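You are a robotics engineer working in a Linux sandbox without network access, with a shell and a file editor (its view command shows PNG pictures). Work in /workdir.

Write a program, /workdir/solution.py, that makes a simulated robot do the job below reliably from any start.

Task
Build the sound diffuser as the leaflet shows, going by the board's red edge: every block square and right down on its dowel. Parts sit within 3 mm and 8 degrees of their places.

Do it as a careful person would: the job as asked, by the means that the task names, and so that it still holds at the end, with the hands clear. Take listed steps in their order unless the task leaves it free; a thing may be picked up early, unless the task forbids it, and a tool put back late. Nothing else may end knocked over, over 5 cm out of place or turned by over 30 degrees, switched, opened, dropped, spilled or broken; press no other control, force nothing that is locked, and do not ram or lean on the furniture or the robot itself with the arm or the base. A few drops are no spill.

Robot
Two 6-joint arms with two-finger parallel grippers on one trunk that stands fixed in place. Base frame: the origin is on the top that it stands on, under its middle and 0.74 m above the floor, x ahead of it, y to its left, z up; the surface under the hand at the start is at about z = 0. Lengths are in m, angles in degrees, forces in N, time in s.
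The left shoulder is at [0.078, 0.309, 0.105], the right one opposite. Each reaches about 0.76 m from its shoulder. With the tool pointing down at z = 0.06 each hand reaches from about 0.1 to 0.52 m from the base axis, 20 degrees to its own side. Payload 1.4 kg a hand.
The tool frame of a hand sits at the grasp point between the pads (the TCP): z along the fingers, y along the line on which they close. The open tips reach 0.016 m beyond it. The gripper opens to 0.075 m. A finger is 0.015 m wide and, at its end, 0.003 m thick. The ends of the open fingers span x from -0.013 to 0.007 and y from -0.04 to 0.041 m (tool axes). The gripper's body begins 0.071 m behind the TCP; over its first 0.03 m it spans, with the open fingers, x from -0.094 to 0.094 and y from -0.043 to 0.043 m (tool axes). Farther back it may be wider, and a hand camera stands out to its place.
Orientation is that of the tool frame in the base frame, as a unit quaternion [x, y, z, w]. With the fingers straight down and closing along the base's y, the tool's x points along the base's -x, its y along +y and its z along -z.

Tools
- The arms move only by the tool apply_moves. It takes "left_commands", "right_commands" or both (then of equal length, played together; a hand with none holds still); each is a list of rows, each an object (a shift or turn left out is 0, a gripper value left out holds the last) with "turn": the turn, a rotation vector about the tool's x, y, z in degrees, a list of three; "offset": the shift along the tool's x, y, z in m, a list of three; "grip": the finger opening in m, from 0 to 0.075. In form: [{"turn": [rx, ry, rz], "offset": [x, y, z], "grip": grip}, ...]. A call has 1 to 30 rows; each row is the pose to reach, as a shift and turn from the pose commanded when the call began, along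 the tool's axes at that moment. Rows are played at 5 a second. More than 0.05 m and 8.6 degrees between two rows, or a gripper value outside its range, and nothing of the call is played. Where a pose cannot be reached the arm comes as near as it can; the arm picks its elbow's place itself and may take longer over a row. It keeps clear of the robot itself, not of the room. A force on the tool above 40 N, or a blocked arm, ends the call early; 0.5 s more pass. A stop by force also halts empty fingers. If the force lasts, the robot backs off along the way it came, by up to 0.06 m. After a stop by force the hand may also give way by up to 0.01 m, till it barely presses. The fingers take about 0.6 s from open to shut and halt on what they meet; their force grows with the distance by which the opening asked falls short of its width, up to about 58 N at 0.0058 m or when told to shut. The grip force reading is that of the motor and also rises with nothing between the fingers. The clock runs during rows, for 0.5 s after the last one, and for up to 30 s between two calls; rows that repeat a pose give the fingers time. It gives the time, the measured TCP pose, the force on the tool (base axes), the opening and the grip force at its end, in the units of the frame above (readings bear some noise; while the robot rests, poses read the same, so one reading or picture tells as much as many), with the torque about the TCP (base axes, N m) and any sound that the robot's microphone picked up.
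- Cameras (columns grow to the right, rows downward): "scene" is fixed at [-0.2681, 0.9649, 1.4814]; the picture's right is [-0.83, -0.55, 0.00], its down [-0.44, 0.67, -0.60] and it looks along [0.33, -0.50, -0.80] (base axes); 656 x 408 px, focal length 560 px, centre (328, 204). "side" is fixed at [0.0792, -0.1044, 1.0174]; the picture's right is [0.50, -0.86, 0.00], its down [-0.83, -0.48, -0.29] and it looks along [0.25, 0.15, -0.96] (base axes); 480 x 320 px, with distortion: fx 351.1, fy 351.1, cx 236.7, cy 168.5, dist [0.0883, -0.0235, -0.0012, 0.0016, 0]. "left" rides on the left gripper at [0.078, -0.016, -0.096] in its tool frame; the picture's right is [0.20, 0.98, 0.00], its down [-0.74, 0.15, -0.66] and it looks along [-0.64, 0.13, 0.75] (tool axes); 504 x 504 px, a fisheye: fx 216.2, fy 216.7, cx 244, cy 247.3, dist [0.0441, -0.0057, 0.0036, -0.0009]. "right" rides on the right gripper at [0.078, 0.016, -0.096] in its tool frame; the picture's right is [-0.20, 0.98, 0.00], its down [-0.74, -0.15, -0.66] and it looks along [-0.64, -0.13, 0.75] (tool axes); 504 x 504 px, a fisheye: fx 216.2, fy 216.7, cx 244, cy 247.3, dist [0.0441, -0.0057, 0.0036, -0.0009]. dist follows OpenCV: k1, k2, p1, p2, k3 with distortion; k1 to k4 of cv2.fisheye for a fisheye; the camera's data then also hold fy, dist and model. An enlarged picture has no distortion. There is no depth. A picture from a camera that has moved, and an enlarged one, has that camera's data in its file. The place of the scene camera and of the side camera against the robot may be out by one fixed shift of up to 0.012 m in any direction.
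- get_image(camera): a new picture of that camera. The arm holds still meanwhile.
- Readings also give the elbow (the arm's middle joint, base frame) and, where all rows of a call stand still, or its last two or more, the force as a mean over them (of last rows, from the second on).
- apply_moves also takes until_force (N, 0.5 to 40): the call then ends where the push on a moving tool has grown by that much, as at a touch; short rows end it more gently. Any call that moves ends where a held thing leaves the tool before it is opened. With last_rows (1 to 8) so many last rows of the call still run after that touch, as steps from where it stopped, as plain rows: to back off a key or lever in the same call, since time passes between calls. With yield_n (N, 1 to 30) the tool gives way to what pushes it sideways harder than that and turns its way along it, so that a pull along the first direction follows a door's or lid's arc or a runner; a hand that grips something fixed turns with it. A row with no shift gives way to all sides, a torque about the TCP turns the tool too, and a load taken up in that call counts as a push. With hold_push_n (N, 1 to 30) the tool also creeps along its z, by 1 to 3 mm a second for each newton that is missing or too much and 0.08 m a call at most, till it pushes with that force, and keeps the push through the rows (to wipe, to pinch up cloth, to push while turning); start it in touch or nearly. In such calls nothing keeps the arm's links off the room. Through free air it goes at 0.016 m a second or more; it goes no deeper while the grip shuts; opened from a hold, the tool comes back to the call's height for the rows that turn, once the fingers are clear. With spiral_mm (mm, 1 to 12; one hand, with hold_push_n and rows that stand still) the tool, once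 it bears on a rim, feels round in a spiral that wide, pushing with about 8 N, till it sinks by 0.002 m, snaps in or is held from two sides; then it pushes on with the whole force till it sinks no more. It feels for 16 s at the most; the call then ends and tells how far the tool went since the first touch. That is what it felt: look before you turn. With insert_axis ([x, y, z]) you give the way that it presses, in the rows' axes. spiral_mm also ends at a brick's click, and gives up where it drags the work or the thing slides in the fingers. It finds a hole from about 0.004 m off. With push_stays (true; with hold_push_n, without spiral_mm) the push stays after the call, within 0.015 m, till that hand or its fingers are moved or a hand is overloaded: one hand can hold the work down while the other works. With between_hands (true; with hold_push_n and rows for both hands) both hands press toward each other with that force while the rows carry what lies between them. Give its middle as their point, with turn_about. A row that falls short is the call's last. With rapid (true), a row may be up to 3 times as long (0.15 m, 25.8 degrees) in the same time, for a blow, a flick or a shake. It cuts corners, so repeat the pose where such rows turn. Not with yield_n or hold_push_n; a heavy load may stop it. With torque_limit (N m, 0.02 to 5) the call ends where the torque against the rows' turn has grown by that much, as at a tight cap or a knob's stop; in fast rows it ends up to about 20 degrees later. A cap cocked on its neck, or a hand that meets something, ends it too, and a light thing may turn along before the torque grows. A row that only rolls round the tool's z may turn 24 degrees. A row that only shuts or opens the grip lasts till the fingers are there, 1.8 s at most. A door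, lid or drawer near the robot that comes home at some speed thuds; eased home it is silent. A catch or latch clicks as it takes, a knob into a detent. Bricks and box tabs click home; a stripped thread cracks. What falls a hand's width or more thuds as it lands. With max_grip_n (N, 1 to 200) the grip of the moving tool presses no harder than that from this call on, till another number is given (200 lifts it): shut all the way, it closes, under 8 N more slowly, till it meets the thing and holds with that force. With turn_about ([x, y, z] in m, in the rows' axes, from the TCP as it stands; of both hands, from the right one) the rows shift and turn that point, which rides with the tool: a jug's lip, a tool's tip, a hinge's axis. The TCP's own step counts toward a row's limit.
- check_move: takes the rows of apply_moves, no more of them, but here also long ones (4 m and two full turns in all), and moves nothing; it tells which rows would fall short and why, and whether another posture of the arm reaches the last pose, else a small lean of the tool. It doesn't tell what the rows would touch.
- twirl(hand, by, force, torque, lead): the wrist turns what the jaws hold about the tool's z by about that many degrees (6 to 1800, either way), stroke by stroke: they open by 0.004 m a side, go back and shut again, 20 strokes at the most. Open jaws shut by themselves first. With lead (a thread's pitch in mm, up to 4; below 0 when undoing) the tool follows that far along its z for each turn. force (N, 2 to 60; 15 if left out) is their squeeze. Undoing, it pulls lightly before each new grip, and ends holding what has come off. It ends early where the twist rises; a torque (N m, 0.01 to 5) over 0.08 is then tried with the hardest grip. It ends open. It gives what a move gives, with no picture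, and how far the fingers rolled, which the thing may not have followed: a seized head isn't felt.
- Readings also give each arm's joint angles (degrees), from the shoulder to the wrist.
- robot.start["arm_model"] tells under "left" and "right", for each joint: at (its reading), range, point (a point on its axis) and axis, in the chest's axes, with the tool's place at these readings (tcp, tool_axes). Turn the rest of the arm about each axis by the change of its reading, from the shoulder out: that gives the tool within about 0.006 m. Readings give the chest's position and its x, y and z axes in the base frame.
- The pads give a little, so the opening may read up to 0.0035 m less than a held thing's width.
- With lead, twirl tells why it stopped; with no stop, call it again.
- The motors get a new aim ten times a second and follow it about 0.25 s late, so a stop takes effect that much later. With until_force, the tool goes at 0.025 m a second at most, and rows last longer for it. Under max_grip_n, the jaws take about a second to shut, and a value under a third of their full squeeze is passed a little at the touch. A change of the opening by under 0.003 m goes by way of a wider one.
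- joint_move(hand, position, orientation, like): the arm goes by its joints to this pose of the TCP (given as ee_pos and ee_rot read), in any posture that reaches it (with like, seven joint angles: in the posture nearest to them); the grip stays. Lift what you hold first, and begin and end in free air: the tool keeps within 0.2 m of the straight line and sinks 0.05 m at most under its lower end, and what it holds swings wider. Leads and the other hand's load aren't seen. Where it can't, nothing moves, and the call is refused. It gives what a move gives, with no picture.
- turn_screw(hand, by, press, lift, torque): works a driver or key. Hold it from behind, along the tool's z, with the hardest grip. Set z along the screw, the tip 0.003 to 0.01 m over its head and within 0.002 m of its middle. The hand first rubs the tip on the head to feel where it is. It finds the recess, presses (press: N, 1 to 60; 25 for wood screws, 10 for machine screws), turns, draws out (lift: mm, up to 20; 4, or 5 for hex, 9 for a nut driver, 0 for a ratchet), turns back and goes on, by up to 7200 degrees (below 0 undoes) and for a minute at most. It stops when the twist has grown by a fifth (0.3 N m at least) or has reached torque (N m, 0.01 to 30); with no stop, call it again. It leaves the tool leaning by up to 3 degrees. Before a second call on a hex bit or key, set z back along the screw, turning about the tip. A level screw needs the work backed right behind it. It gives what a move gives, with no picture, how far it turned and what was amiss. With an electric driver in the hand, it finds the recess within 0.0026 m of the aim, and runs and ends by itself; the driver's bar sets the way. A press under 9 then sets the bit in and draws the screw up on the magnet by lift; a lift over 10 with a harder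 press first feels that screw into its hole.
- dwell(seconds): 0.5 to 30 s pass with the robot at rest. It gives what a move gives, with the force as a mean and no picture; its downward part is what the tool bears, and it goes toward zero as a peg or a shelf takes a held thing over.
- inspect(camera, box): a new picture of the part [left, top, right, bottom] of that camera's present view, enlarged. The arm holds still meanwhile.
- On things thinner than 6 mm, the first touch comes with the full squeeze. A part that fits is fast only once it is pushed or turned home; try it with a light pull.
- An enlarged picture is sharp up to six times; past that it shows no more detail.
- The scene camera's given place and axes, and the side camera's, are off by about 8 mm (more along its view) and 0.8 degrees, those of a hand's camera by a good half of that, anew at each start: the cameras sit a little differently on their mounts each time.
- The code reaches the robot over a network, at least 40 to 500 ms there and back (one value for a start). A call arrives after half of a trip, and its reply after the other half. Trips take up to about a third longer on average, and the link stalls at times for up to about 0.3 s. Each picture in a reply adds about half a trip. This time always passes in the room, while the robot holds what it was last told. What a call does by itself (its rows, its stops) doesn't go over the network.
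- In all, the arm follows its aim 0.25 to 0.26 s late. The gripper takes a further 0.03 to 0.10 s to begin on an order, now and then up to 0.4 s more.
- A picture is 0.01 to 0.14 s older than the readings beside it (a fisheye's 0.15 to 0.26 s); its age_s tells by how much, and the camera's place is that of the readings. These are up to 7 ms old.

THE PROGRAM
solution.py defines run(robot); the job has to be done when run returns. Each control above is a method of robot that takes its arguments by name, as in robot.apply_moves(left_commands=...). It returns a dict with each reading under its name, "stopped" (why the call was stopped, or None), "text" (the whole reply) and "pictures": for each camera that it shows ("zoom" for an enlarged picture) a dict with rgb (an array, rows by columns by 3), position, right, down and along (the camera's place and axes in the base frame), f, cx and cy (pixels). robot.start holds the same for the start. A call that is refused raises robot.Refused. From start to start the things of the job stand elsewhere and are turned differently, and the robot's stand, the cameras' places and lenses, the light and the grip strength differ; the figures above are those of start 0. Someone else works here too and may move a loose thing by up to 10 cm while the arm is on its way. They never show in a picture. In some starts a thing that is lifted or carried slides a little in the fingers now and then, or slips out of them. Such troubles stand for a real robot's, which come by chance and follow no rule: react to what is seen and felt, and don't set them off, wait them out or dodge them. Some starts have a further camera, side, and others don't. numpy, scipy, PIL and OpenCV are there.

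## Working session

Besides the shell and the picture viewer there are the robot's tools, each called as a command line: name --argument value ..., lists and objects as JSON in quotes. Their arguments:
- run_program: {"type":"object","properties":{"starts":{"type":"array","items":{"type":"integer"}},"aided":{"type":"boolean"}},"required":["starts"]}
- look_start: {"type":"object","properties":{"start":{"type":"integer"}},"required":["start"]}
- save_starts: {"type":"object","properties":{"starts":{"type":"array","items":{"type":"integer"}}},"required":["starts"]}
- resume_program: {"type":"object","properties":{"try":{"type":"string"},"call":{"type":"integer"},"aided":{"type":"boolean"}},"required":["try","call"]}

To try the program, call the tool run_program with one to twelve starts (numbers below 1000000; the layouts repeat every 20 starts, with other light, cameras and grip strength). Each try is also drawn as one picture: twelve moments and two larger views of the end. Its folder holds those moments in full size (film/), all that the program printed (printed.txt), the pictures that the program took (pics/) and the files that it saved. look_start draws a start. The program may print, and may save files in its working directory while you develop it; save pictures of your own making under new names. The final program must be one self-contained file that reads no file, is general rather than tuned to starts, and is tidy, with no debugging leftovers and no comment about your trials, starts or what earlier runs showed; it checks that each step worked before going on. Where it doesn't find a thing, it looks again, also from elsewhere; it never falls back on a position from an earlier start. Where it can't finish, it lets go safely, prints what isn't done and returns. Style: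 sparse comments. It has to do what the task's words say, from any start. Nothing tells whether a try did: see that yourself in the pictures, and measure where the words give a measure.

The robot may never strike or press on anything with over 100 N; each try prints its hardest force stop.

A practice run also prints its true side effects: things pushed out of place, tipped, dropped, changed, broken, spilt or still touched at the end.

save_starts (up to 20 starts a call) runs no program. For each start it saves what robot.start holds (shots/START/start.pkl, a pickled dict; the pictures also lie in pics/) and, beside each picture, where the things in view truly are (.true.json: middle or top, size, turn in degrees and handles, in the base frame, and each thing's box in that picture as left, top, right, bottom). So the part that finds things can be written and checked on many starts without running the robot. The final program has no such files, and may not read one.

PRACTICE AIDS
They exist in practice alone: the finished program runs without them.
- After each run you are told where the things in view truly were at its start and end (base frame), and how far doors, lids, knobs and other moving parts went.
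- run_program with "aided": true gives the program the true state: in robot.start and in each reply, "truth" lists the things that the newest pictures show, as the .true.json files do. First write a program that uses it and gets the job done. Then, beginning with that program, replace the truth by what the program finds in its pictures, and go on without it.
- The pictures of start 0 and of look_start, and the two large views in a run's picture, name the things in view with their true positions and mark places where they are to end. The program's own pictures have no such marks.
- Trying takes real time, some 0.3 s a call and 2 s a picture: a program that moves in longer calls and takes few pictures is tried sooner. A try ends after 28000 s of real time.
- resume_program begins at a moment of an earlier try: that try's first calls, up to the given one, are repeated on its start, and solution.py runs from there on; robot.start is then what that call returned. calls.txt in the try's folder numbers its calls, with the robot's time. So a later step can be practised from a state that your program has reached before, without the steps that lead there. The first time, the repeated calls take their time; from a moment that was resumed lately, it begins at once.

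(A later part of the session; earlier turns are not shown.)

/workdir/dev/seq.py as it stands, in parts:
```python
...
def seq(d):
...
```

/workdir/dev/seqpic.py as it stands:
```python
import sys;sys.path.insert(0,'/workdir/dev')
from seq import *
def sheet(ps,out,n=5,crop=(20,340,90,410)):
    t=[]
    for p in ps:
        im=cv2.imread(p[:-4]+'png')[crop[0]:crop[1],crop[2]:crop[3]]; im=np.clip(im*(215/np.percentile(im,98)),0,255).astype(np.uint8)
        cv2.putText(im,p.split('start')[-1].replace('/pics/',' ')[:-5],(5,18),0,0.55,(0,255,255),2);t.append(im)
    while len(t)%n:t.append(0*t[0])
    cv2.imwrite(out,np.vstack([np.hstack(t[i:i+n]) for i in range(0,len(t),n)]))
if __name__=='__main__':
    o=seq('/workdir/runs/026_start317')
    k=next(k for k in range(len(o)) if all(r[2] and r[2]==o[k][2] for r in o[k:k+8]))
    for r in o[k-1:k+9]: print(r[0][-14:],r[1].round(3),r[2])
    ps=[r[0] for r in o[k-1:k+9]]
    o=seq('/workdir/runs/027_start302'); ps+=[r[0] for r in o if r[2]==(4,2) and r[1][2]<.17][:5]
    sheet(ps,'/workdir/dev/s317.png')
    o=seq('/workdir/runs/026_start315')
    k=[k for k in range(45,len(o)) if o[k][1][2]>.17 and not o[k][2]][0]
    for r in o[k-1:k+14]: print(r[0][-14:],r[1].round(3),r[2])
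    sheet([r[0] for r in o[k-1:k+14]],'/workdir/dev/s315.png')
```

```bash
cd /workdir; cat src/2_vision.py
```

```text
# ---------------------------------------------------------------- pictures

def ramp(x, zero, one):
    return np.clip((x - zero) / (one - zero), 0, 1)


def as_bytes(shares):
    return (np.asarray(shares, np.float32) * 255 + 0.5).astype(np.uint8)


def sample(image, uv):
    """The values at these places; an image of bytes reads from 0 to 1."""
    flat = np.nan_to_num(uv).reshape(-1, 2).astype(np.float32)
    count = len(flat)
    padded = np.zeros((count // 1024 + 1, 1024, 2), np.float32)
    padded.reshape(-1, 2)[:count] = flat
    out = cv2.remap(image, padded, None, cv2.INTER_LINEAR, borderMode=cv2.BORDER_CONSTANT)
    out = out.reshape(-1, *image.shape[2:])[:count].reshape(*uv.shape[:-1], *image.shape[2:])
    return out / np.float32(255) if image.dtype == np.uint8 else out


class View:
    """A picture with its lens, its pose T, and the mask of pixels that show the room."""

    def __init__(self, picture, balance=(1, 1, 1)):
        self.rgb = np.ascontiguousarray(picture["rgb"], np.uint8)
        self.size = np.array(self.rgb.shape[1::-1])
        self.focal = np.array([picture["f"], picture.get("fy", picture["f"])])
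        self.centre = np.array([picture["cx"], picture["cy"]]) - 0.5
        self.lens = picture.get("model")
        self.dist = [float(k) for k in picture.get("dist", ())]
        u, _, vt = np.linalg.svd(np.c_[picture["right"], picture["down"], picture["along"]])
        self.T = pose(u @ vt, picture["position"])
        self.frame = np.zeros(self.rgb.shape[:2], bool)
        self.frame[2:-2, 2:-2] = True
        if self.lens == "fisheye":
            rows, cols = np.indices(self.frame.shape)
            self.frame &= np.hypot(cols - self.centre[0], rows - self.centre[1]) <= 0.49 * self.size[0]
        self.free = np.float32(self.frame)
        self.set_balance(balance)
        self._ridges = None

    def smooth(self):
        return cv2.GaussianBlur(np.float32(self.rgb), (0, 0), 1.0) * self.balance + 4

    def set_balance(self, balance):
        """Makes a map for each paint: black, orange, green, bare wood and red."""
        self.balance = np.float32(balance)
        smooth = self.smooth()
        r, g, b = np.moveaxis(np.log(smooth), 2, 0)
        warm, yellow = r - g, g - b
        level = smooth.max(2) / np.percentile(smooth.max(2)[self.free > 0], 75)
        # Hue tells little in the dark, and black paint looks grey where it glares.
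        lit = 1 / (1 + 22 / smooth[..., 1])
        grey = ramp(lit * np.abs(warm - 0.04), 0.22, 0.12) * ramp(lit * np.abs(yellow - 0.05), 0.28, 0.17)
        self.paint = as_bytes([
            grey * np.maximum(ramp(level, 0.85, 0.5), 0.3),
            ramp(warm, 0.36, 0.48) * ramp(yellow - 0.3 * warm, 0.0, 0.15),
            ramp(-warm, 0.08, 0.2) * ramp(yellow - warm, 0.3, 0.5) * ramp(yellow, 0.03, 0.15),
            ramp(warm, 0.0, 0.08) * ramp(warm, 0.5, 0.38) * ramp(yellow - 0.6 * warm, 0.11, 0.2),
            ramp(warm, 0.45, 0.65) * ramp(yellow - 0.3 * warm, 0.15, 0.0)])

    @property
    def eye(self):
        return self.T[:3, 3]

    def to_pixels(self, X):
        x, y, z, k = X[..., 0], X[..., 1], X[..., 2], self.dist
        if self.lens == "fisheye":
            r = np.sqrt(x * x + y * y) + 1e-9
            t = np.minimum(np.arctan2(r, z), 1.55)
            s = t * t
            gain = t * (1 + s * (k[0] + s * (k[1] + s * (k[2] + s * k[3])))) / r
        else:
            gain = 1 / np.maximum(z, 1e-4)
            if k:
                s = np.minimum((x * x + y * y) * gain * gain, 2)
                gain = gain * (1 + s * (k[0] + s * k[1]))
        return np.stack([x * gain * float(self.focal[0]) + float(self.centre[0]),
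                         y * gain * float(self.focal[1]) + float(self.centre[1])], -1)

    def project(self, points):
        return self.to_pixels(apply(inv(self.T), points))

    def rays(self, uv):
        """Directions in the room of a fisheye's pixels."""
        d = (np.asarray(uv) - self.centre) / self.focal
        angles = np.linspace(0, 1.55, 60)
        radii = (self.to_pixels(np.c_[np.sin(angles), 0 * angles, np.cos(angles)]) - self.centre)[:, 0] / self.focal[0]
        angle = np.interp(norm(d), radii, angles)[..., None]
        return np.concatenate([np.sin(angle) * unit(d), np.cos(angle)], -1) @ self.T[:3, :3].T

    def depth(self, obstacles):
        """How far each pixel sees before it meets the hand or an obstacle."""
        depth = self.free * 10
        for box in obstacles:
            inside = cv2.fillConvexPoly(np.zeros(depth.shape, np.uint8), self.outline(box.lattice()), 1)
            rows, cols = np.nonzero(cv2.dilate(inside, np.ones((7, 7))))
            reach = box.entry(self.eye, self.rays(np.c_[cols, rows]), 0.001)
            depth[rows, cols] = np.minimum(depth[rows, cols], reach)
        return depth

    def shows(self, points, obstacles=(), grow=0.001):
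        seen = sample(self.free, self.project(points)) > 0.9
        for box in obstacles:
            seen &= box.entry(self.eye, points - self.eye, grow) > 1
        return seen

    def outline(self, points):
        """Picture outline of the convex body with these corners."""
        steps = np.linspace(0, 1, 7)[:, None, None, None]
        dense = (points[:, None] * steps + points[None] * (1 - steps)).reshape(-1, 3)
        return cv2.convexHull(np.clip(self.project(dense), -5000, 5000).round().astype(np.int32))

    def slope(self):
        image = np.sqrt(self.smooth() + 12)
        return np.sqrt(sum((cv2.Sobel(image, cv2.CV_32F, 1 - d, d, scale=1 / 8) ** 2).sum(2) for d in (0, 1)))

    def ridges(self):
        """Edge strength for eight directions of an edge."""
        if self._ridges is None:
            image = np.sqrt(self.smooth() + 12)
            gx, gy = (cv2.Sobel(image, cv2.CV_32F, 1 - d, d, scale=1 / 8) for d in (0, 1))
            xx, xy, yy = (cv2.GaussianBlur(m.sum(2), (0, 0), 0.7) for m in (gx * gx, gx * gy, gy * gy))
            around = cv2.dilate(np.sqrt(xx + yy), np.ones((5, 5)))
            maps = []
            for a in np.arange(8) * np.pi / 8:
                c, s = float(np.cos(a)), float(np.sin(a))
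                across = np.sqrt(np.abs(xx * s * s - 2 * xy * s * c + yy * c * c))
                along = np.sqrt(np.abs(xx * c * c + 2 * xy * s * c + yy * s * s))
                maps.append(as_bytes(np.clip(1.25 * (across - along) / (around + 0.07), 0, 1)))
            self._ridges = np.array(maps)
        return self._ridges

    def edges_near(self, uv, normal, paint, reach):
        """The three likeliest edges across each point, with the given paint behind them: offsets and weights."""
        steps = np.arange(-reach - 3, reach + 3.1, 0.5)
        line = uv[:, None] + normal[:, None] * steps[:, None]
        tangent = (normal[:, ::-1] * [1, -1])[:, None]
        profile = sum(sample(self.rgb, line + t * tangent) for t in (-1.8, -0.6, 0.6, 1.8)) * 255 / 4
        jump = norm(profile[:, 4:] + profile[:, 3:-1] - profile[:, 1:-3] - profile[:, :-4])[:, 3:-3] / 2
        before, here, after = jump[:, :-2], jump[:, 1:-1], jump[:, 2:]
        offset = steps[6:-6] + 0.5 * np.clip((before - after) / (2 * (before - 2 * here + after) - 1e-6), -1, 1)
        behind = np.ones(here.shape)
        for p in set(paint) - {-1}:
            behind[paint == p] = sample(self.paint[p], line[paint == p, 1:-11])
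        strength = (here / (3 + 0.06 * profile.mean(2)[:, 6:-6])) ** 2
        weight = strength / (1 + strength) * np.sqrt(here / (here.max(1, keepdims=True) + 1e-6))
        weight *= (here >= before) * (here > after) * (0.1 + 0.9 * behind) * sample(self.free, line[:, 6:-6])
        best = np.argsort(-weight, 1)[:, :3]
        return np.take_along_axis(offset, best, 1), np.take_along_axis(weight, best, 1)


# ---------------------------------------------------------------- fitting models to edges

def edge_marks(view, T, a, b, inward, paint):
    """Marks along an edge, one to a row: place, direction, way into the face (all in the room), paint."""
    a, b = apply(T, [a, b])
    count = int(np.clip(norm(b - a) / norm((a + b) / 2 - view.eye) * view.focal[0] / 4
                        * norm(np.cross(unit(b - a), unit(a - view.eye))), 2, 40))
    t = 0.05 + 0.9 * (np.arange(count)[:, None] + 0.5) / count
    return np.c_[a + t * (b - a), np.tile(np.r_[unit(b - a), T[:3, :3] @ inward, paint], (count, 1))]


def box_marks(view, T, half, paint, feet=True):
    eye = apply(inv(T), view.eye)
    axes, marks = np.eye(3), [np.zeros((0, 10))]
    for (i, j, k), si, sj in itertools.product(((0, 1, 2), (0, 2, 1), (1, 2, 0)), (-1, 1), (-1, 1)):
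        if j == 2 and sj < 0 and not feet:
            continue
        middle = si * half[i] * axes[i] + sj * half[j] * axes[j]
        u, v = si * eye[i] - half[i], sj * eye[j] - half[j]
        pixels = view.focal[0] * np.hypot(u, v) / norm(eye - middle)
        width_i = pixels * (np.arctan2(u, v) - np.arctan2(u, v + 2 * half[j])) if u > 0 else 0
        width_j = pixels * (np.arctan2(v, u) - np.arctan2(v, u + 2 * half[i])) if v > 0 else 0
        if max(width_i, width_j) < 3 or 0.4 < min(width_i, width_j) < 3:
            continue
        inward = -sj * axes[j] if width_i > width_j else -si * axes[i]
        share = 0.5 if min(u, v) > 0 else float(abs(u) > abs(v))
        middle -= CHAMFER * (share * si * axes[i] + (1 - share) * sj * axes[j])
        marks.append(edge_marks(view, T, middle - half[k] * axes[k], middle + half[k] * axes[k], inward, paint))
    return np.vstack(marks)


def board_marks(view, T, bare_cells):
    x, y, z = BOARD_HALF[0], BOARD_HALF[1], BOARD_TOP
    marks = [edge_marks(view, T, (-x, y, z), (x, y, z), (0, -1, 0), WOOD),
             edge_marks(view, T, (-x, -y, z), (x, -y, z), (0, 1, 0), RED),
             edge_marks(view, T, (-x, STRIP - y, z), (x, STRIP - y, z), (0, -1, 0), RED)]
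    for s in (-1, 1):
        marks.append(edge_marks(view, T, (s * x, STRIP - y, z), (s * x, y, z), (-s, 0, 0), WOOD))
        marks.append(edge_marks(view, T, (s * x, -y, z), (s * x, STRIP - y, z), (-s, 0, 0), RED))
    up = T[:3, 2]
    for cell in bare_cells:
        foot = apply(T, CELLS[cell])
        sight = foot - view.eye
        if abs(unit(sight) @ up) < 0.9 and DOWEL_RADIUS * view.focal[0] > 2.5 * norm(sight):
            side = unit(np.cross(sight, up))
            marks += [np.r_[foot + s * DOWEL_RADIUS * side + 0.005 * up, up, -s * side, -1][None] for s in (-1, 1)]
    return np.vstack(marks)


def unhidden(view, marks, obstacles, grow=0.001):
    return marks[view.shows(marks[:, :3], obstacles, grow)]


class Fit:
    """Moves a model, whose pose T has the covariance cov, till its marks lie on edges in the views."""

    def __init__(self, views, marks_of, T, cov, reaches=(8, 4, 2)):
        prior = np.linalg.inv(cov)
        self.T, self.cov, self.twist, self.support, self.count = T, cov, np.zeros(6), 0.0, 0
        for reach in reaches:
            parts = [self._measure(view, marks_of(view, self.T), reach) for view in views]
            parts = [part for part in parts if part]
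            if not parts:
                self.support, self.count = 0.0, 0
                return
            J, offset, weight = (np.concatenate(column) for column in zip(*parts))
            step = np.zeros(6)
            for sigma in np.geomspace(reach * 0.6, max(0.45, reach * 0.15), 8):
                share = weight * np.exp(-0.5 * ((offset - (J @ step)[:, None]) / sigma) ** 2)
                share /= share.sum(1, keepdims=True) + 0.15
                information = J.T @ (J * share.sum(1)[:, None]) + prior
                step = np.linalg.solve(information, J.T @ (share * offset).sum(1) - prior @ self.twist)
            self.T = self.T @ from_twist(step)
            self.twist = to_twist(inv(T) @ self.T)
            self.cov = np.linalg.inv(information)
            self.count = len(J)
            self.support = ramp((weight * (np.abs(offset - (J @ step)[:, None]) < 1)).max(1), 0.1, 0.4).mean()

    def _measure(self, view, marks, reach):
        if not len(marks):
            return None
        points = marks[:, :3]
        uv = view.project(points)
        slope = np.stack([view.project(points + 1e-5 * axis) - uv for axis in np.eye(3)], -1) / 1e-5
        normal = unit(np.einsum("nij,nj->ni", slope, marks[:, 3:6]))[:, ::-1] * [1, -1]
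        pull = np.einsum("ni,nij->nj", normal, slope)
        outward = np.where((pull * marks[:, 6:9]).sum(1) > 0, -1, 1)[:, None]
        pull = pull * outward @ self.T[:3, :3]
        J = np.c_[pull, np.cross(apply(inv(self.T), points), pull)]
        return (J, *view.edges_near(uv, normal * outward, marks[:, 9].astype(int), reach))


# ---------------------------------------------------------------- searching

def grid(low, high, step, z):
    x, y = np.meshgrid(np.arange(low[0], high[0], step), np.arange(low[1], high[1], step))
    return np.stack([x, y, np.full_like(x, z)], -1)


def find_bare_board(view):
    """Best match of a wooden rectangle with a red long edge: (score, pose)."""
    step = 0.004
    plane = grid((-0.1, -0.7), (0.8, 0.8), step, BOARD_TOP)
    uv = view.project(plane)
    wood, red = (sample(view.paint[paint], uv) * sample(view.free, uv) for paint in (WOOD, RED))
    red = cv2.dilate(red, np.ones((3, 3)))
    local = grid((-0.2, -0.2), (0.201, 0.201), step, 0)
    best = (0.0, None)
    for yaw in np.arange(0, 360, 4) * DEG:
        x, y, _ = np.moveaxis(local @ rot_z(yaw), 2, 0)
        out = np.maximum(np.abs(x) - BOARD_HALF[0], np.abs(y) - BOARD_HALF[1])
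        strip = (out < 0) & (y < STRIP - BOARD_HALF[1])
        top, rim = (out < 0) & ~strip, (out > 0) & (out < 0.025)
        score = (np.maximum(cv2.filter2D(wood, -1, top / top.sum() - 0.7 * rim / rim.sum()), 0)
                 * cv2.filter2D(red, -1, strip / strip.sum()))
        if score.max() > best[0]:
            best = (float(score.max()), pose(rot_z(yaw), plane.reshape(-1, 3)[score.argmax()] * [1, 1, 0]))
    return best


def fit_bare_board(view, T, cov, reaches):
    return Fit([view], lambda v, P: unhidden(v, board_marks(v, P, CELLS), ()), T, cov, reaches)


def moved_poses(view, T, marks, count=6):
    """The shifts and turns on the table of a model at T that best fit the paint beside its marks."""
    marks = marks[marks[:, 9] >= 0]
    marks = marks[::len(marks) // 120 + 1]
    tried = poses([rot_z(a * DEG) @ T[:3, :3] for a in range(-33, 34, 3)],
                  T[:3, 3] + grid((-0.12, -0.12), (0.121, 0.121), 0.005, 0).reshape(-1, 3))
    seen = (inv(view.T) @ tried).astype(np.float32)
    score = np.zeros(len(tried))
    for paint, (step, weight) in itertools.product(set(marks[:, 9]), ((0.005, 1.0), (-0.005, -0.6))):
        own = marks[marks[:, 9] == paint]
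        points = apply(inv(T), own[:, :3] + step * own[:, 6:9]).astype(np.float32)
        uv = view.to_pixels(points @ seen[:, :3, :3].transpose(0, 2, 1) + seen[:, None, :3, 3])
        score += weight * sample((view.paint[int(paint)] / 255 - 0.4) * view.free, uv).sum(1) / np.sqrt(len(own))
    return tried[np.argsort(-score)[:count]]


def pose_evidence(view, depth, kind, tried):
    """For a block at each pose: sums of edge match, edge weight, paint match and paint weight."""
    half, axes = block_half(kind), np.eye(3)
    seen = (inv(view.T) @ tried).astype(np.float32)
    turns, middles = seen[:, :3, :3], seen[:, :3, 3]
    eye = -np.einsum("nij,ni->nj", turns, middles)
    ridges, total = view.ridges(), np.zeros((4, len(tried)))

    def pixels(chosen, points):
        X = np.tensordot(turns[chosen], np.float32(points), (2, 1)).transpose(0, 2, 1) + middles[chosen, None]
        uv = view.to_pixels(X)
        cols, rows = np.moveaxis(np.clip(uv + 0.5, 0, view.size - 1).astype(np.int32), 2, 0)
        return uv, rows, cols, norm(X) < depth[rows, cols]

    along = np.array([-0.75, -0.25, 0.25, 0.75])[:, None]
    for (i, j, k), si, sj in itertools.product(((0, 1, 2), (0, 2, 1), (1, 2, 0)), (-1, 1), (-1, 1)):
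        chosen = (si * eye[:, i] > half[i]) | (sj * eye[:, j] > half[j])
        middle = si * half[i] * axes[i] + sj * half[j] * axes[j]
        uv, rows, cols, shown = pixels(chosen, middle + along * half[k] * axes[k])
        run = uv[:, -1] - uv[:, 0]
        way = np.round(np.arctan2(run[:, 1], run[:, 0]) * 8 / np.pi).astype(int) % 8
        at_foot = tried[chosen, 2, :3] @ middle < -0.01
        weight = shown * (np.minimum(norm(run) / 20, 1) * np.where(at_foot, 0.5, 1))[:, None]
        total[:2, chosen] += (ridges[way[:, None], rows, cols] * weight).sum(1) / 255, weight.sum(1)
    for (i, j, k), s in itertools.product(((0, 1, 2), (1, 2, 0), (2, 0, 1)), (-1, 1)):
        facing = (s * eye[:, i] - half[i]) / norm(eye)
        chosen = facing > 0.15
        spots = ((0, 0), (-0.7, -0.7), (-0.7, 0.7), (0.7, -0.7), (0.7, 0.7))
        _, rows, cols, shown = pixels(chosen, [half * (s * axes[i] + a * axes[j] + b * axes[k]) for a, b in spots])
        weight = shown * (facing[chosen] / norm(eye[chosen]))[:, None]
        total[2:, chosen] += (view.paint[kind][rows, cols] * weight).sum(1) / 255, weight.sum(1)
    return total


class Judge:
    """Scores poses of a block, 0 to 1, by the edges and the paint in some views."""

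    def __init__(self, views, obstacles):
        self.obstacles = obstacles
        self.depths = {view: view.depth(obstacles) for view in views}
        self.views = views

    def scores(self, kind, tried):
        edge, edge_weight, paint, paint_weight = sum(pose_evidence(v, self.depths[v], kind, tried) for v in self.views)
        return edge / (edge_weight + 3) * np.sqrt(paint / (paint_weight + 1))

    def best(self, kind, tried):
        scores = self.scores(kind, tried)
        return float(scores.max()), tried[scores.argmax()]

    def fit(self, kind, T, cov, reaches=(3, 2)):
        return fit_block(self.views, kind, T, cov, self.obstacles, reaches)

    def standing(self, kind, middle, radius):
        """The best upright block within the radius of a point: (score, fit)."""
        places = middle + grid((-radius, -radius), (radius + 1e-4, radius + 1e-4), 0.003, 0).reshape(-1, 3)
        _, T = self.best(kind, poses([rot_z(a * DEG) for a in range(0, 90, 9)], places))
        turns = [T[:3, :3] @ rot_z(a * DEG) for a in (-6, -3, 0, 3, 6)]
        score, T = self.best(kind, poses(turns, Box(T, (0.0024, 0.0024, 0.0036)).lattice((5, 5, 5))))
        return score, self.fit(kind, T, spread(2, (0.4, 0.4, 4)))

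    def anyhow(self, kind, point, radius):
        """The best block, turned any way, within the radius of a point: (score, fit), if there is its paint."""
        step = 0.005
        space = np.array([grid(point - radius, point + radius, step, z) for z in np.arange(0.005, 0.2, step)])
        paint, weight = 0, 0.2
        for view in self.views:
            uv = view.project(space)
            shown = norm(space - view.eye) < sample(self.depths[view], uv)
            paint, weight = paint + shown * sample(view.paint[kind], uv), weight + shown
        fill = uniform_filter(paint / weight * (weight > 2), 5) * (space[..., 2] > 0.012)
        if fill.max() < 0.35:
            return 0.0, None
        rng, count = np.random.default_rng(0), 40000
        chance = np.exp(14 * fill.ravel()) * (fill.ravel() > 0.6 * fill.max())
        tried = poses([np.eye(3)], space.reshape(-1, 3)[rng.choice(fill.size, count, p=chance / chance.sum())])
        angles = rng.uniform(0, 360, (count, 3))
        angles[::2, 1:] = rng.choice((0, 90, 90), (count // 2, 2))
        tried[:, :3, :3] = Rotation.from_euler("ZYZ", angles, degrees=True).as_matrix()
        scores = self.scores(kind, tried)
        for kept, size in zip(np.geomspace(400, 10, 10).astype(int), np.geomspace(1, 0.12, 10)):
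            moves = poses([np.eye(3)], rng.normal(0, 0.003 * size, (30, 3)))
            moves[:, :3, :3] = Rotation.from_rotvec(rng.normal(0, 8 * DEG * size, (30, 3))).as_matrix()
            moves[0] = np.eye(4)
            family = tried[np.argsort(-scores)[:kept], None] @ moves
            scores = self.scores(kind, family.reshape(-1, 4, 4)).reshape(kept, -1)
            scores *= family[..., 2, 3] - np.abs(family[..., 2, :3]) @ block_half(kind) > -0.006
            tried, scores = family[np.arange(kept), scores.argmax(1)], scores.max(1)
        return float(scores.max()), self.fit(kind, tried[scores.argmax()], spread(2, 3))


def fit_block(views, kind, T, cov, obstacles, reaches=(6, 3, 2)):
    def marks(view, P):
        return unhidden(view, box_marks(view, P, block_half(kind), kind), obstacles, 0.002)

    return Fit(views, marks, T, cov, reaches)


def hole_at_top(views, block, obstacles):
    """Above 0 where the block's ends, as far as they are seen, tell that the hole is at its +z end."""
    circle = np.array([rot_z(a)[:, 0] for a in np.arange(16) * np.pi / 8])
    vote = 0.0
    for view, end in itertools.product(views, (-1, 1)):
        middles = grid((-0.003, -0.003), (0.0031, 0.0031), 0.001, end * block.half[2]).reshape(-1, 1, 3)
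        inner, outer = (apply(block.T, middles + circle * radius) for radius in (0.0025, 0.007))
        sight = view.eye - inner.mean((0, 1))
        facing = end * unit(sight) @ block.T[:3, 2]
        if facing > 0.38 and view.shows(outer.reshape(-1, 3), obstacles).all():
            dark, light = (np.log(sample(view.smooth(), view.project(ring)).sum(-1)) for ring in (inner, outer))
            step = np.percentile(light - dark, 25, axis=1).max()
            print("    hole", end, round(step, 2), round(facing, 2), round(norm(sight), 2))  # DBG
            vote += end * np.clip(step / (0.09 + 0.2 * abs(block.T[2, 2])) - 1, -1, 2) * facing * 0.15 / norm(sight)
    return vote


def nearest_views(views, point, obstacles, count):
    probes = point + grid((-0.012, -0.012), (0.013, 0.013), 0.012, 0).reshape(-1, 3)
    worth = [view.shows(probes, obstacles).mean() * -unit(point - view.eye)[2] / norm(point - view.eye)
             for view in views]
    return [views[i] for i in np.argsort(worth)[::-1][:count] if worth[i] > 0.4]


def standing_candidates(views, kind, low, high):
    """Places where the paint in the views fits an upright block of this kind, best first."""
    step, fill, weight = 0.005, 0, 1e-3
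    for view in views:
        for share, z in ((1.0, HEIGHTS[kind]), (0.5, HEIGHTS[kind] / 2), (0.5, 0.008)):
            plane = grid(low, high, step, z)
            uv = view.project(plane)
            w = share * sample(view.free, uv) * ramp(norm(plane - view.eye), 0.65, 0.3) ** 2
            fill, weight = fill + w * sample(view.paint[kind], uv), weight + w
    fill = cv2.blur(fill / (weight + 0.05), (7, 7))
    places = []
    while fill.max() > 0.4 and len(places) < 40:
        row, col = np.unravel_index(fill.argmax(), fill.shape)
        places.append(plane[row, col, :2])
        cv2.circle(fill, (int(col), int(row)), 6, 0, -1)
    return places


def clutter(views, blocks, board, low, high):
    """Points on the table where the views show edges, as of a tray's rim, or that they do not show."""
    plane = grid(low, high, 0.003, 0.005)
    edges, weight = 0, 1e-6
    for view in views:
        slope, uv, distance = view.slope(), view.project(plane), norm(plane - view.eye)
        sharp = slope > max(0.22, 3 * np.median(slope[view.free > 0]))
        w = (distance < sample(view.depth(blocks + [board]), uv)) * ramp(distance, 0.6, 0.25) ** 2
        edges, weight = edges + w * sample(cv2.dilate(np.float32(sharp), np.ones((3, 3))), uv), weight + w
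    points = plane[(edges > 0.5 * weight) | (weight < 0.02)]
    between = [Post((a.middle + b.middle) / 2, 0.018, 0.1) for a, b in itertools.combinations(blocks, 2)
               if norm((a.middle - b.middle)[:2]) < 0.115]
    points = points[np.min([thing.distance(points) for thing in blocks + between + [board]], 0) > 0.012]
    return np.vstack([points, points + [0, 0, 0.005]])


# ---------------------------------------------------------------- the leaflet

def sheet_boxes(view):
    """Picture boxes round the large patches of white paper, largest first."""
    smooth = view.smooth()
    level = smooth.min(2) * (smooth[..., 0] > 0.95 * smooth[..., 2]) * view.free
    white = (level > 0.72 * np.percentile(level, 99)) & (level > 0.7 * smooth.max(2))
    white = cv2.morphologyEx(white.astype(np.uint8), cv2.MORPH_CLOSE, np.ones((5, 5)))
    stats = cv2.connectedComponentsWithStats(white)[2][1:]
    return [(x, y, x + w, y + h) for x, y, w, h, area in stats[np.argsort(-stats[:, 4])[:2]] if area > 1500]


def tiles(view, threshold):
    """Even-coloured parallelograms in a picture: their middles and their two sides."""
    even = cv2.morphologyEx((view.slope() < threshold).astype(np.uint8), cv2.MORPH_OPEN, np.ones((3, 3)))
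    found = []
    for contour in cv2.findContours(even, cv2.RETR_LIST, cv2.CHAIN_APPROX_NONE)[0]:
        area = -cv2.contourArea(contour, True)
        hull = cv2.convexHull(contour)
        quad = cv2.approxPolyDP(hull, 0.06 * cv2.arcLength(hull, True), True)[:, 0].astype(float)
        if 40 < area < 8000 and len(quad) == 4 and area > 0.8 * cv2.contourArea(hull):
            m = cv2.moments(hull)
            sides = np.array([quad[1] - quad[0] + quad[2] - quad[3], quad[3] - quad[0] + quad[2] - quad[1]]) / 2
            sides *= np.sqrt(area / max(abs(np.linalg.det(sides)), 1))
            found.append((np.array([m["m10"], m["m01"]]) / m["m00"], sides + 6 * unit(sides)))
    return found


def map_points(H, points):
    return cv2.perspectiveTransform(np.float64(points).reshape(1, -1, 2), H)[0]


def grow_lattice(middles, seed, sides):
    """Homography from (column, row) of a six by three lattice of tiles to the picture."""
    H = np.vstack([np.c_[sides.T, seed], [0, 0, 1]])
    for radius in (1, 2, 3, 5, 6):
        if H is None or abs(np.linalg.det(H)) < 1e-6:
            return None
        place = map_points(np.linalg.inv(H), middles)
        index = place.round()
        on = (np.abs(place - index).max(1) < (0.3 if radius < 3 else 0.17)) & (np.abs(index).max(1) <= radius)
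        if on.sum() < 4 or np.ptp(index[on], axis=0).min() < 1:
            return None
        if on.sum() < 12:
            H = np.vstack([np.linalg.lstsq(np.c_[index[on], np.ones(on.sum())], middles[on], rcond=None)[0].T,
                           [0, 0, 1]])
        else:
            H = cv2.findHomography(index[on], middles[on])[0]
    index = index[on] - index[on].min(0)
    if len(index) < 15 or sorted(index.max(0)) != [2, 5]:
        return None
    return cv2.findHomography(index[:, ::1 if index[:, 0].max() == 5 else -1].copy(), middles[on])[0]


def read_plan(view):
    """The leaflet's view from above: kinds by cell, rows counted from the red edge, and its homography."""
    patch = grid((-0.25, -0.25), (0.26, 0.26), 0.125, 0).reshape(-1, 3)[:, :2]
    margin = grid((0, -1.6), (5, -0.6), 0.05, 0).reshape(-1, 3)[:, :2]
    flip_rows, flip_columns = np.array([[1, 0, 0], [0, -1, 2], [0, 0, 1]]), np.array([[-1, 0, 5], [0, 1, 0], [0, 0, 1]])
    for threshold in (0.2, 0.3, 0.13, 0.4):
        found = tiles(view, threshold)
        middles = np.array([middle for middle, _ in found])
        for seed, sides in found:
            H = grow_lattice(middles, seed, sides)
            if H is None:
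                continue
            red = [sample(view.paint[RED], map_points(G, margin)).mean() for G in (H, H @ flip_rows)]
            if max(red) < 0.05 or min(red) > 0.3 * max(red):
                continue
            H = H @ flip_rows if red[1] > red[0] else H
            o, x, y = map_points(H, [(0, 0), (1, 0), (0, 1)])
            H = H @ flip_columns if np.linalg.det([x - o, y - o]) > 0 else H
            colours = {cell: np.median(sample(view.smooth(), map_points(H, patch + cell)), 0) for cell in CELLS}
            brightest = max(colour[0] for colour in colours.values())
            plan = {}
            for cell, (r, g, _) in colours.items():
                plan[cell] = (LONG if g > 1.2 * r else MEDIUM if r > 1.42 * g
                              else TALL if r > 0.6 * brightest else SHORT)
            if len(set(plan.values())) == 4:
                return plan, H
    return None, None


def leaflet_box(view, H):
    """Where the leaflet stands, from the plan on it."""
    cells = np.array(list(CELLS), float)
    K = np.array([[view.focal[0], 0, view.centre[0]], [0, view.focal[1], view.centre[1]], [0, 0, 1]])
    _, turns, shifts, _ = cv2.solvePnPGeneric(np.c_[cells * PLAN_CELL, np.zeros(len(cells))], map_points(H, cells), K,
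                                              None, flags=cv2.SOLVEPNP_IPPE)
    T = min((view.T @ from_twist(np.r_[shift.ravel(), turn.ravel()]) for turn, shift in zip(turns, shifts)),
            key=lambda P: norm(view.project(apply(P, np.c_[cells * PLAN_CELL, np.zeros(len(cells))]))
                               - map_points(H, cells)).mean() + abs(P[2, 0]))
    return Box(T @ pose(p=(-0.079, 0.105, -0.03)), (0.23, 0.17, 0.036))
```

```bash
cd /workdir; cat dev/seq.py; python3 - <<'E'
import sys;sys.path.insert(0,'/workdir/dev')
from seqpic import *
o=seq('/workdir/runs/032_start4419')
for r in o[:30]: print(r[0][-14:],r[1].round(3),r[2])
ks=['096_right','103_right','106_right','111_right','115_left','122_left','125_left','132_left','134_left','141_left','144_left','151_left','153_left','160_left','163_left','169_left','171_left','178_left','181_left','186_left']
sheet(['/workdir/runs/032_start4419/pics/%s.json'%k for k in ks],'/workdir/dev/s4419.png',4)
E
```

```text
import sys,glob,json,re
sys.path.insert(0,'/workdir/dev')
from solution_v2 import *
exec([l for l in open('/workdir/dev/tallchk.py') if l.startswith('BO=')][0])
def seq(d):
    x,y,a=BO[int(d.split('start')[-1])%20];B=pose(rot_z(a*DEG),(x/1e3,y/1e3,0))
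    ps=sorted([p for p in glob.glob(d+'/pics/*.json') if re.search('_(left|right)',p) and '/000_' not in p],key=lambda p:int(p.split('/')[-1].split('_')[0]))
    o=[]
    for p in ps:
        j=json.load(open(p));h='left' if 'left' in p else 'right'
        T=pose(np.c_[j['right'],j['down'],j['along']],j['position'])@inv(MOUNTS[h]);q=apply(inv(B),T[:3,3])
        c=min(CELLS,key=lambda c:norm((CELLS[c]-q)[:2]))
        o.append((p,T[:3,3],c if norm((CELLS[c]-q)[:2])<.04 else None))
    return o
if __name__=='__main__':
  for d in [x for a in sys.argv[1:] for x in sorted(glob.glob('/workdir/runs/%s_*'%a))]:
    o=seq(d);i=next(i for i,r in enumerate(o) if r[1][2]<.12);s=''
    for k in range(i,len(o)):
        p,t,c=o[k];same=norm((t-o[k-1][1])[:2])<.025
        s+=('b' if same else ' B') if c else (' p' if t[2]<.17 else ' v')
    print(d[-3:],s.replace(' p Bbb','.'))
006_right.json [ 0.258 -0.334  0.229] None
008_right.json [ 0.241 -0.215  0.229] None
011_right.json [ 0.16  -0.127  0.231] None
/015_left.json [0.128 0.487 0.229] None
/017_left.json [0.226 0.414 0.231] None
/020_left.json [0.259 0.283 0.231] None
/022_left.json [0.202 0.159 0.228] None
/025_left.json [0.255 0.44  0.252] None
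/028_left.json [0.245 0.379 0.251] None
/032_left.json [0.174 0.104 0.23 ] None
/034_left.json [0.263 0.024 0.198] (5, 0)
/037_left.json [0.243 0.165 0.177] None
/039_left.json [0.306 0.216 0.172] (1, 0)
/042_left.json [0.403 0.281 0.209] None
/044_left.json [0.238 0.372 0.199] None
048_right.json [ 0.336 -0.055  0.178] None
051_right.json [ 0.373 -0.077  0.217] None
053_right.json [0.407 0.004 0.194] None
056_right.json [ 0.163 -0.066  0.175] None
058_right.json [0.245 0.078 0.174] None
061_right.json [0.199 0.143 0.201] None
/065_left.json [0.294 0.527 0.187] None
/068_left.json [0.307 0.475 0.184] None
/070_left.json [0.357 0.451 0.187] None
/073_left.json [0.275 0.647 0.187] None
/075_left.json [0.3   0.597 0.185] None
/077_left.json [0.355 0.586 0.188] None
081_right.json [ 0.284 -0.119  0.19 ] None
083_right.json [ 0.29  -0.176  0.191] None
086_right.json [ 0.335 -0.21   0.191] None
```

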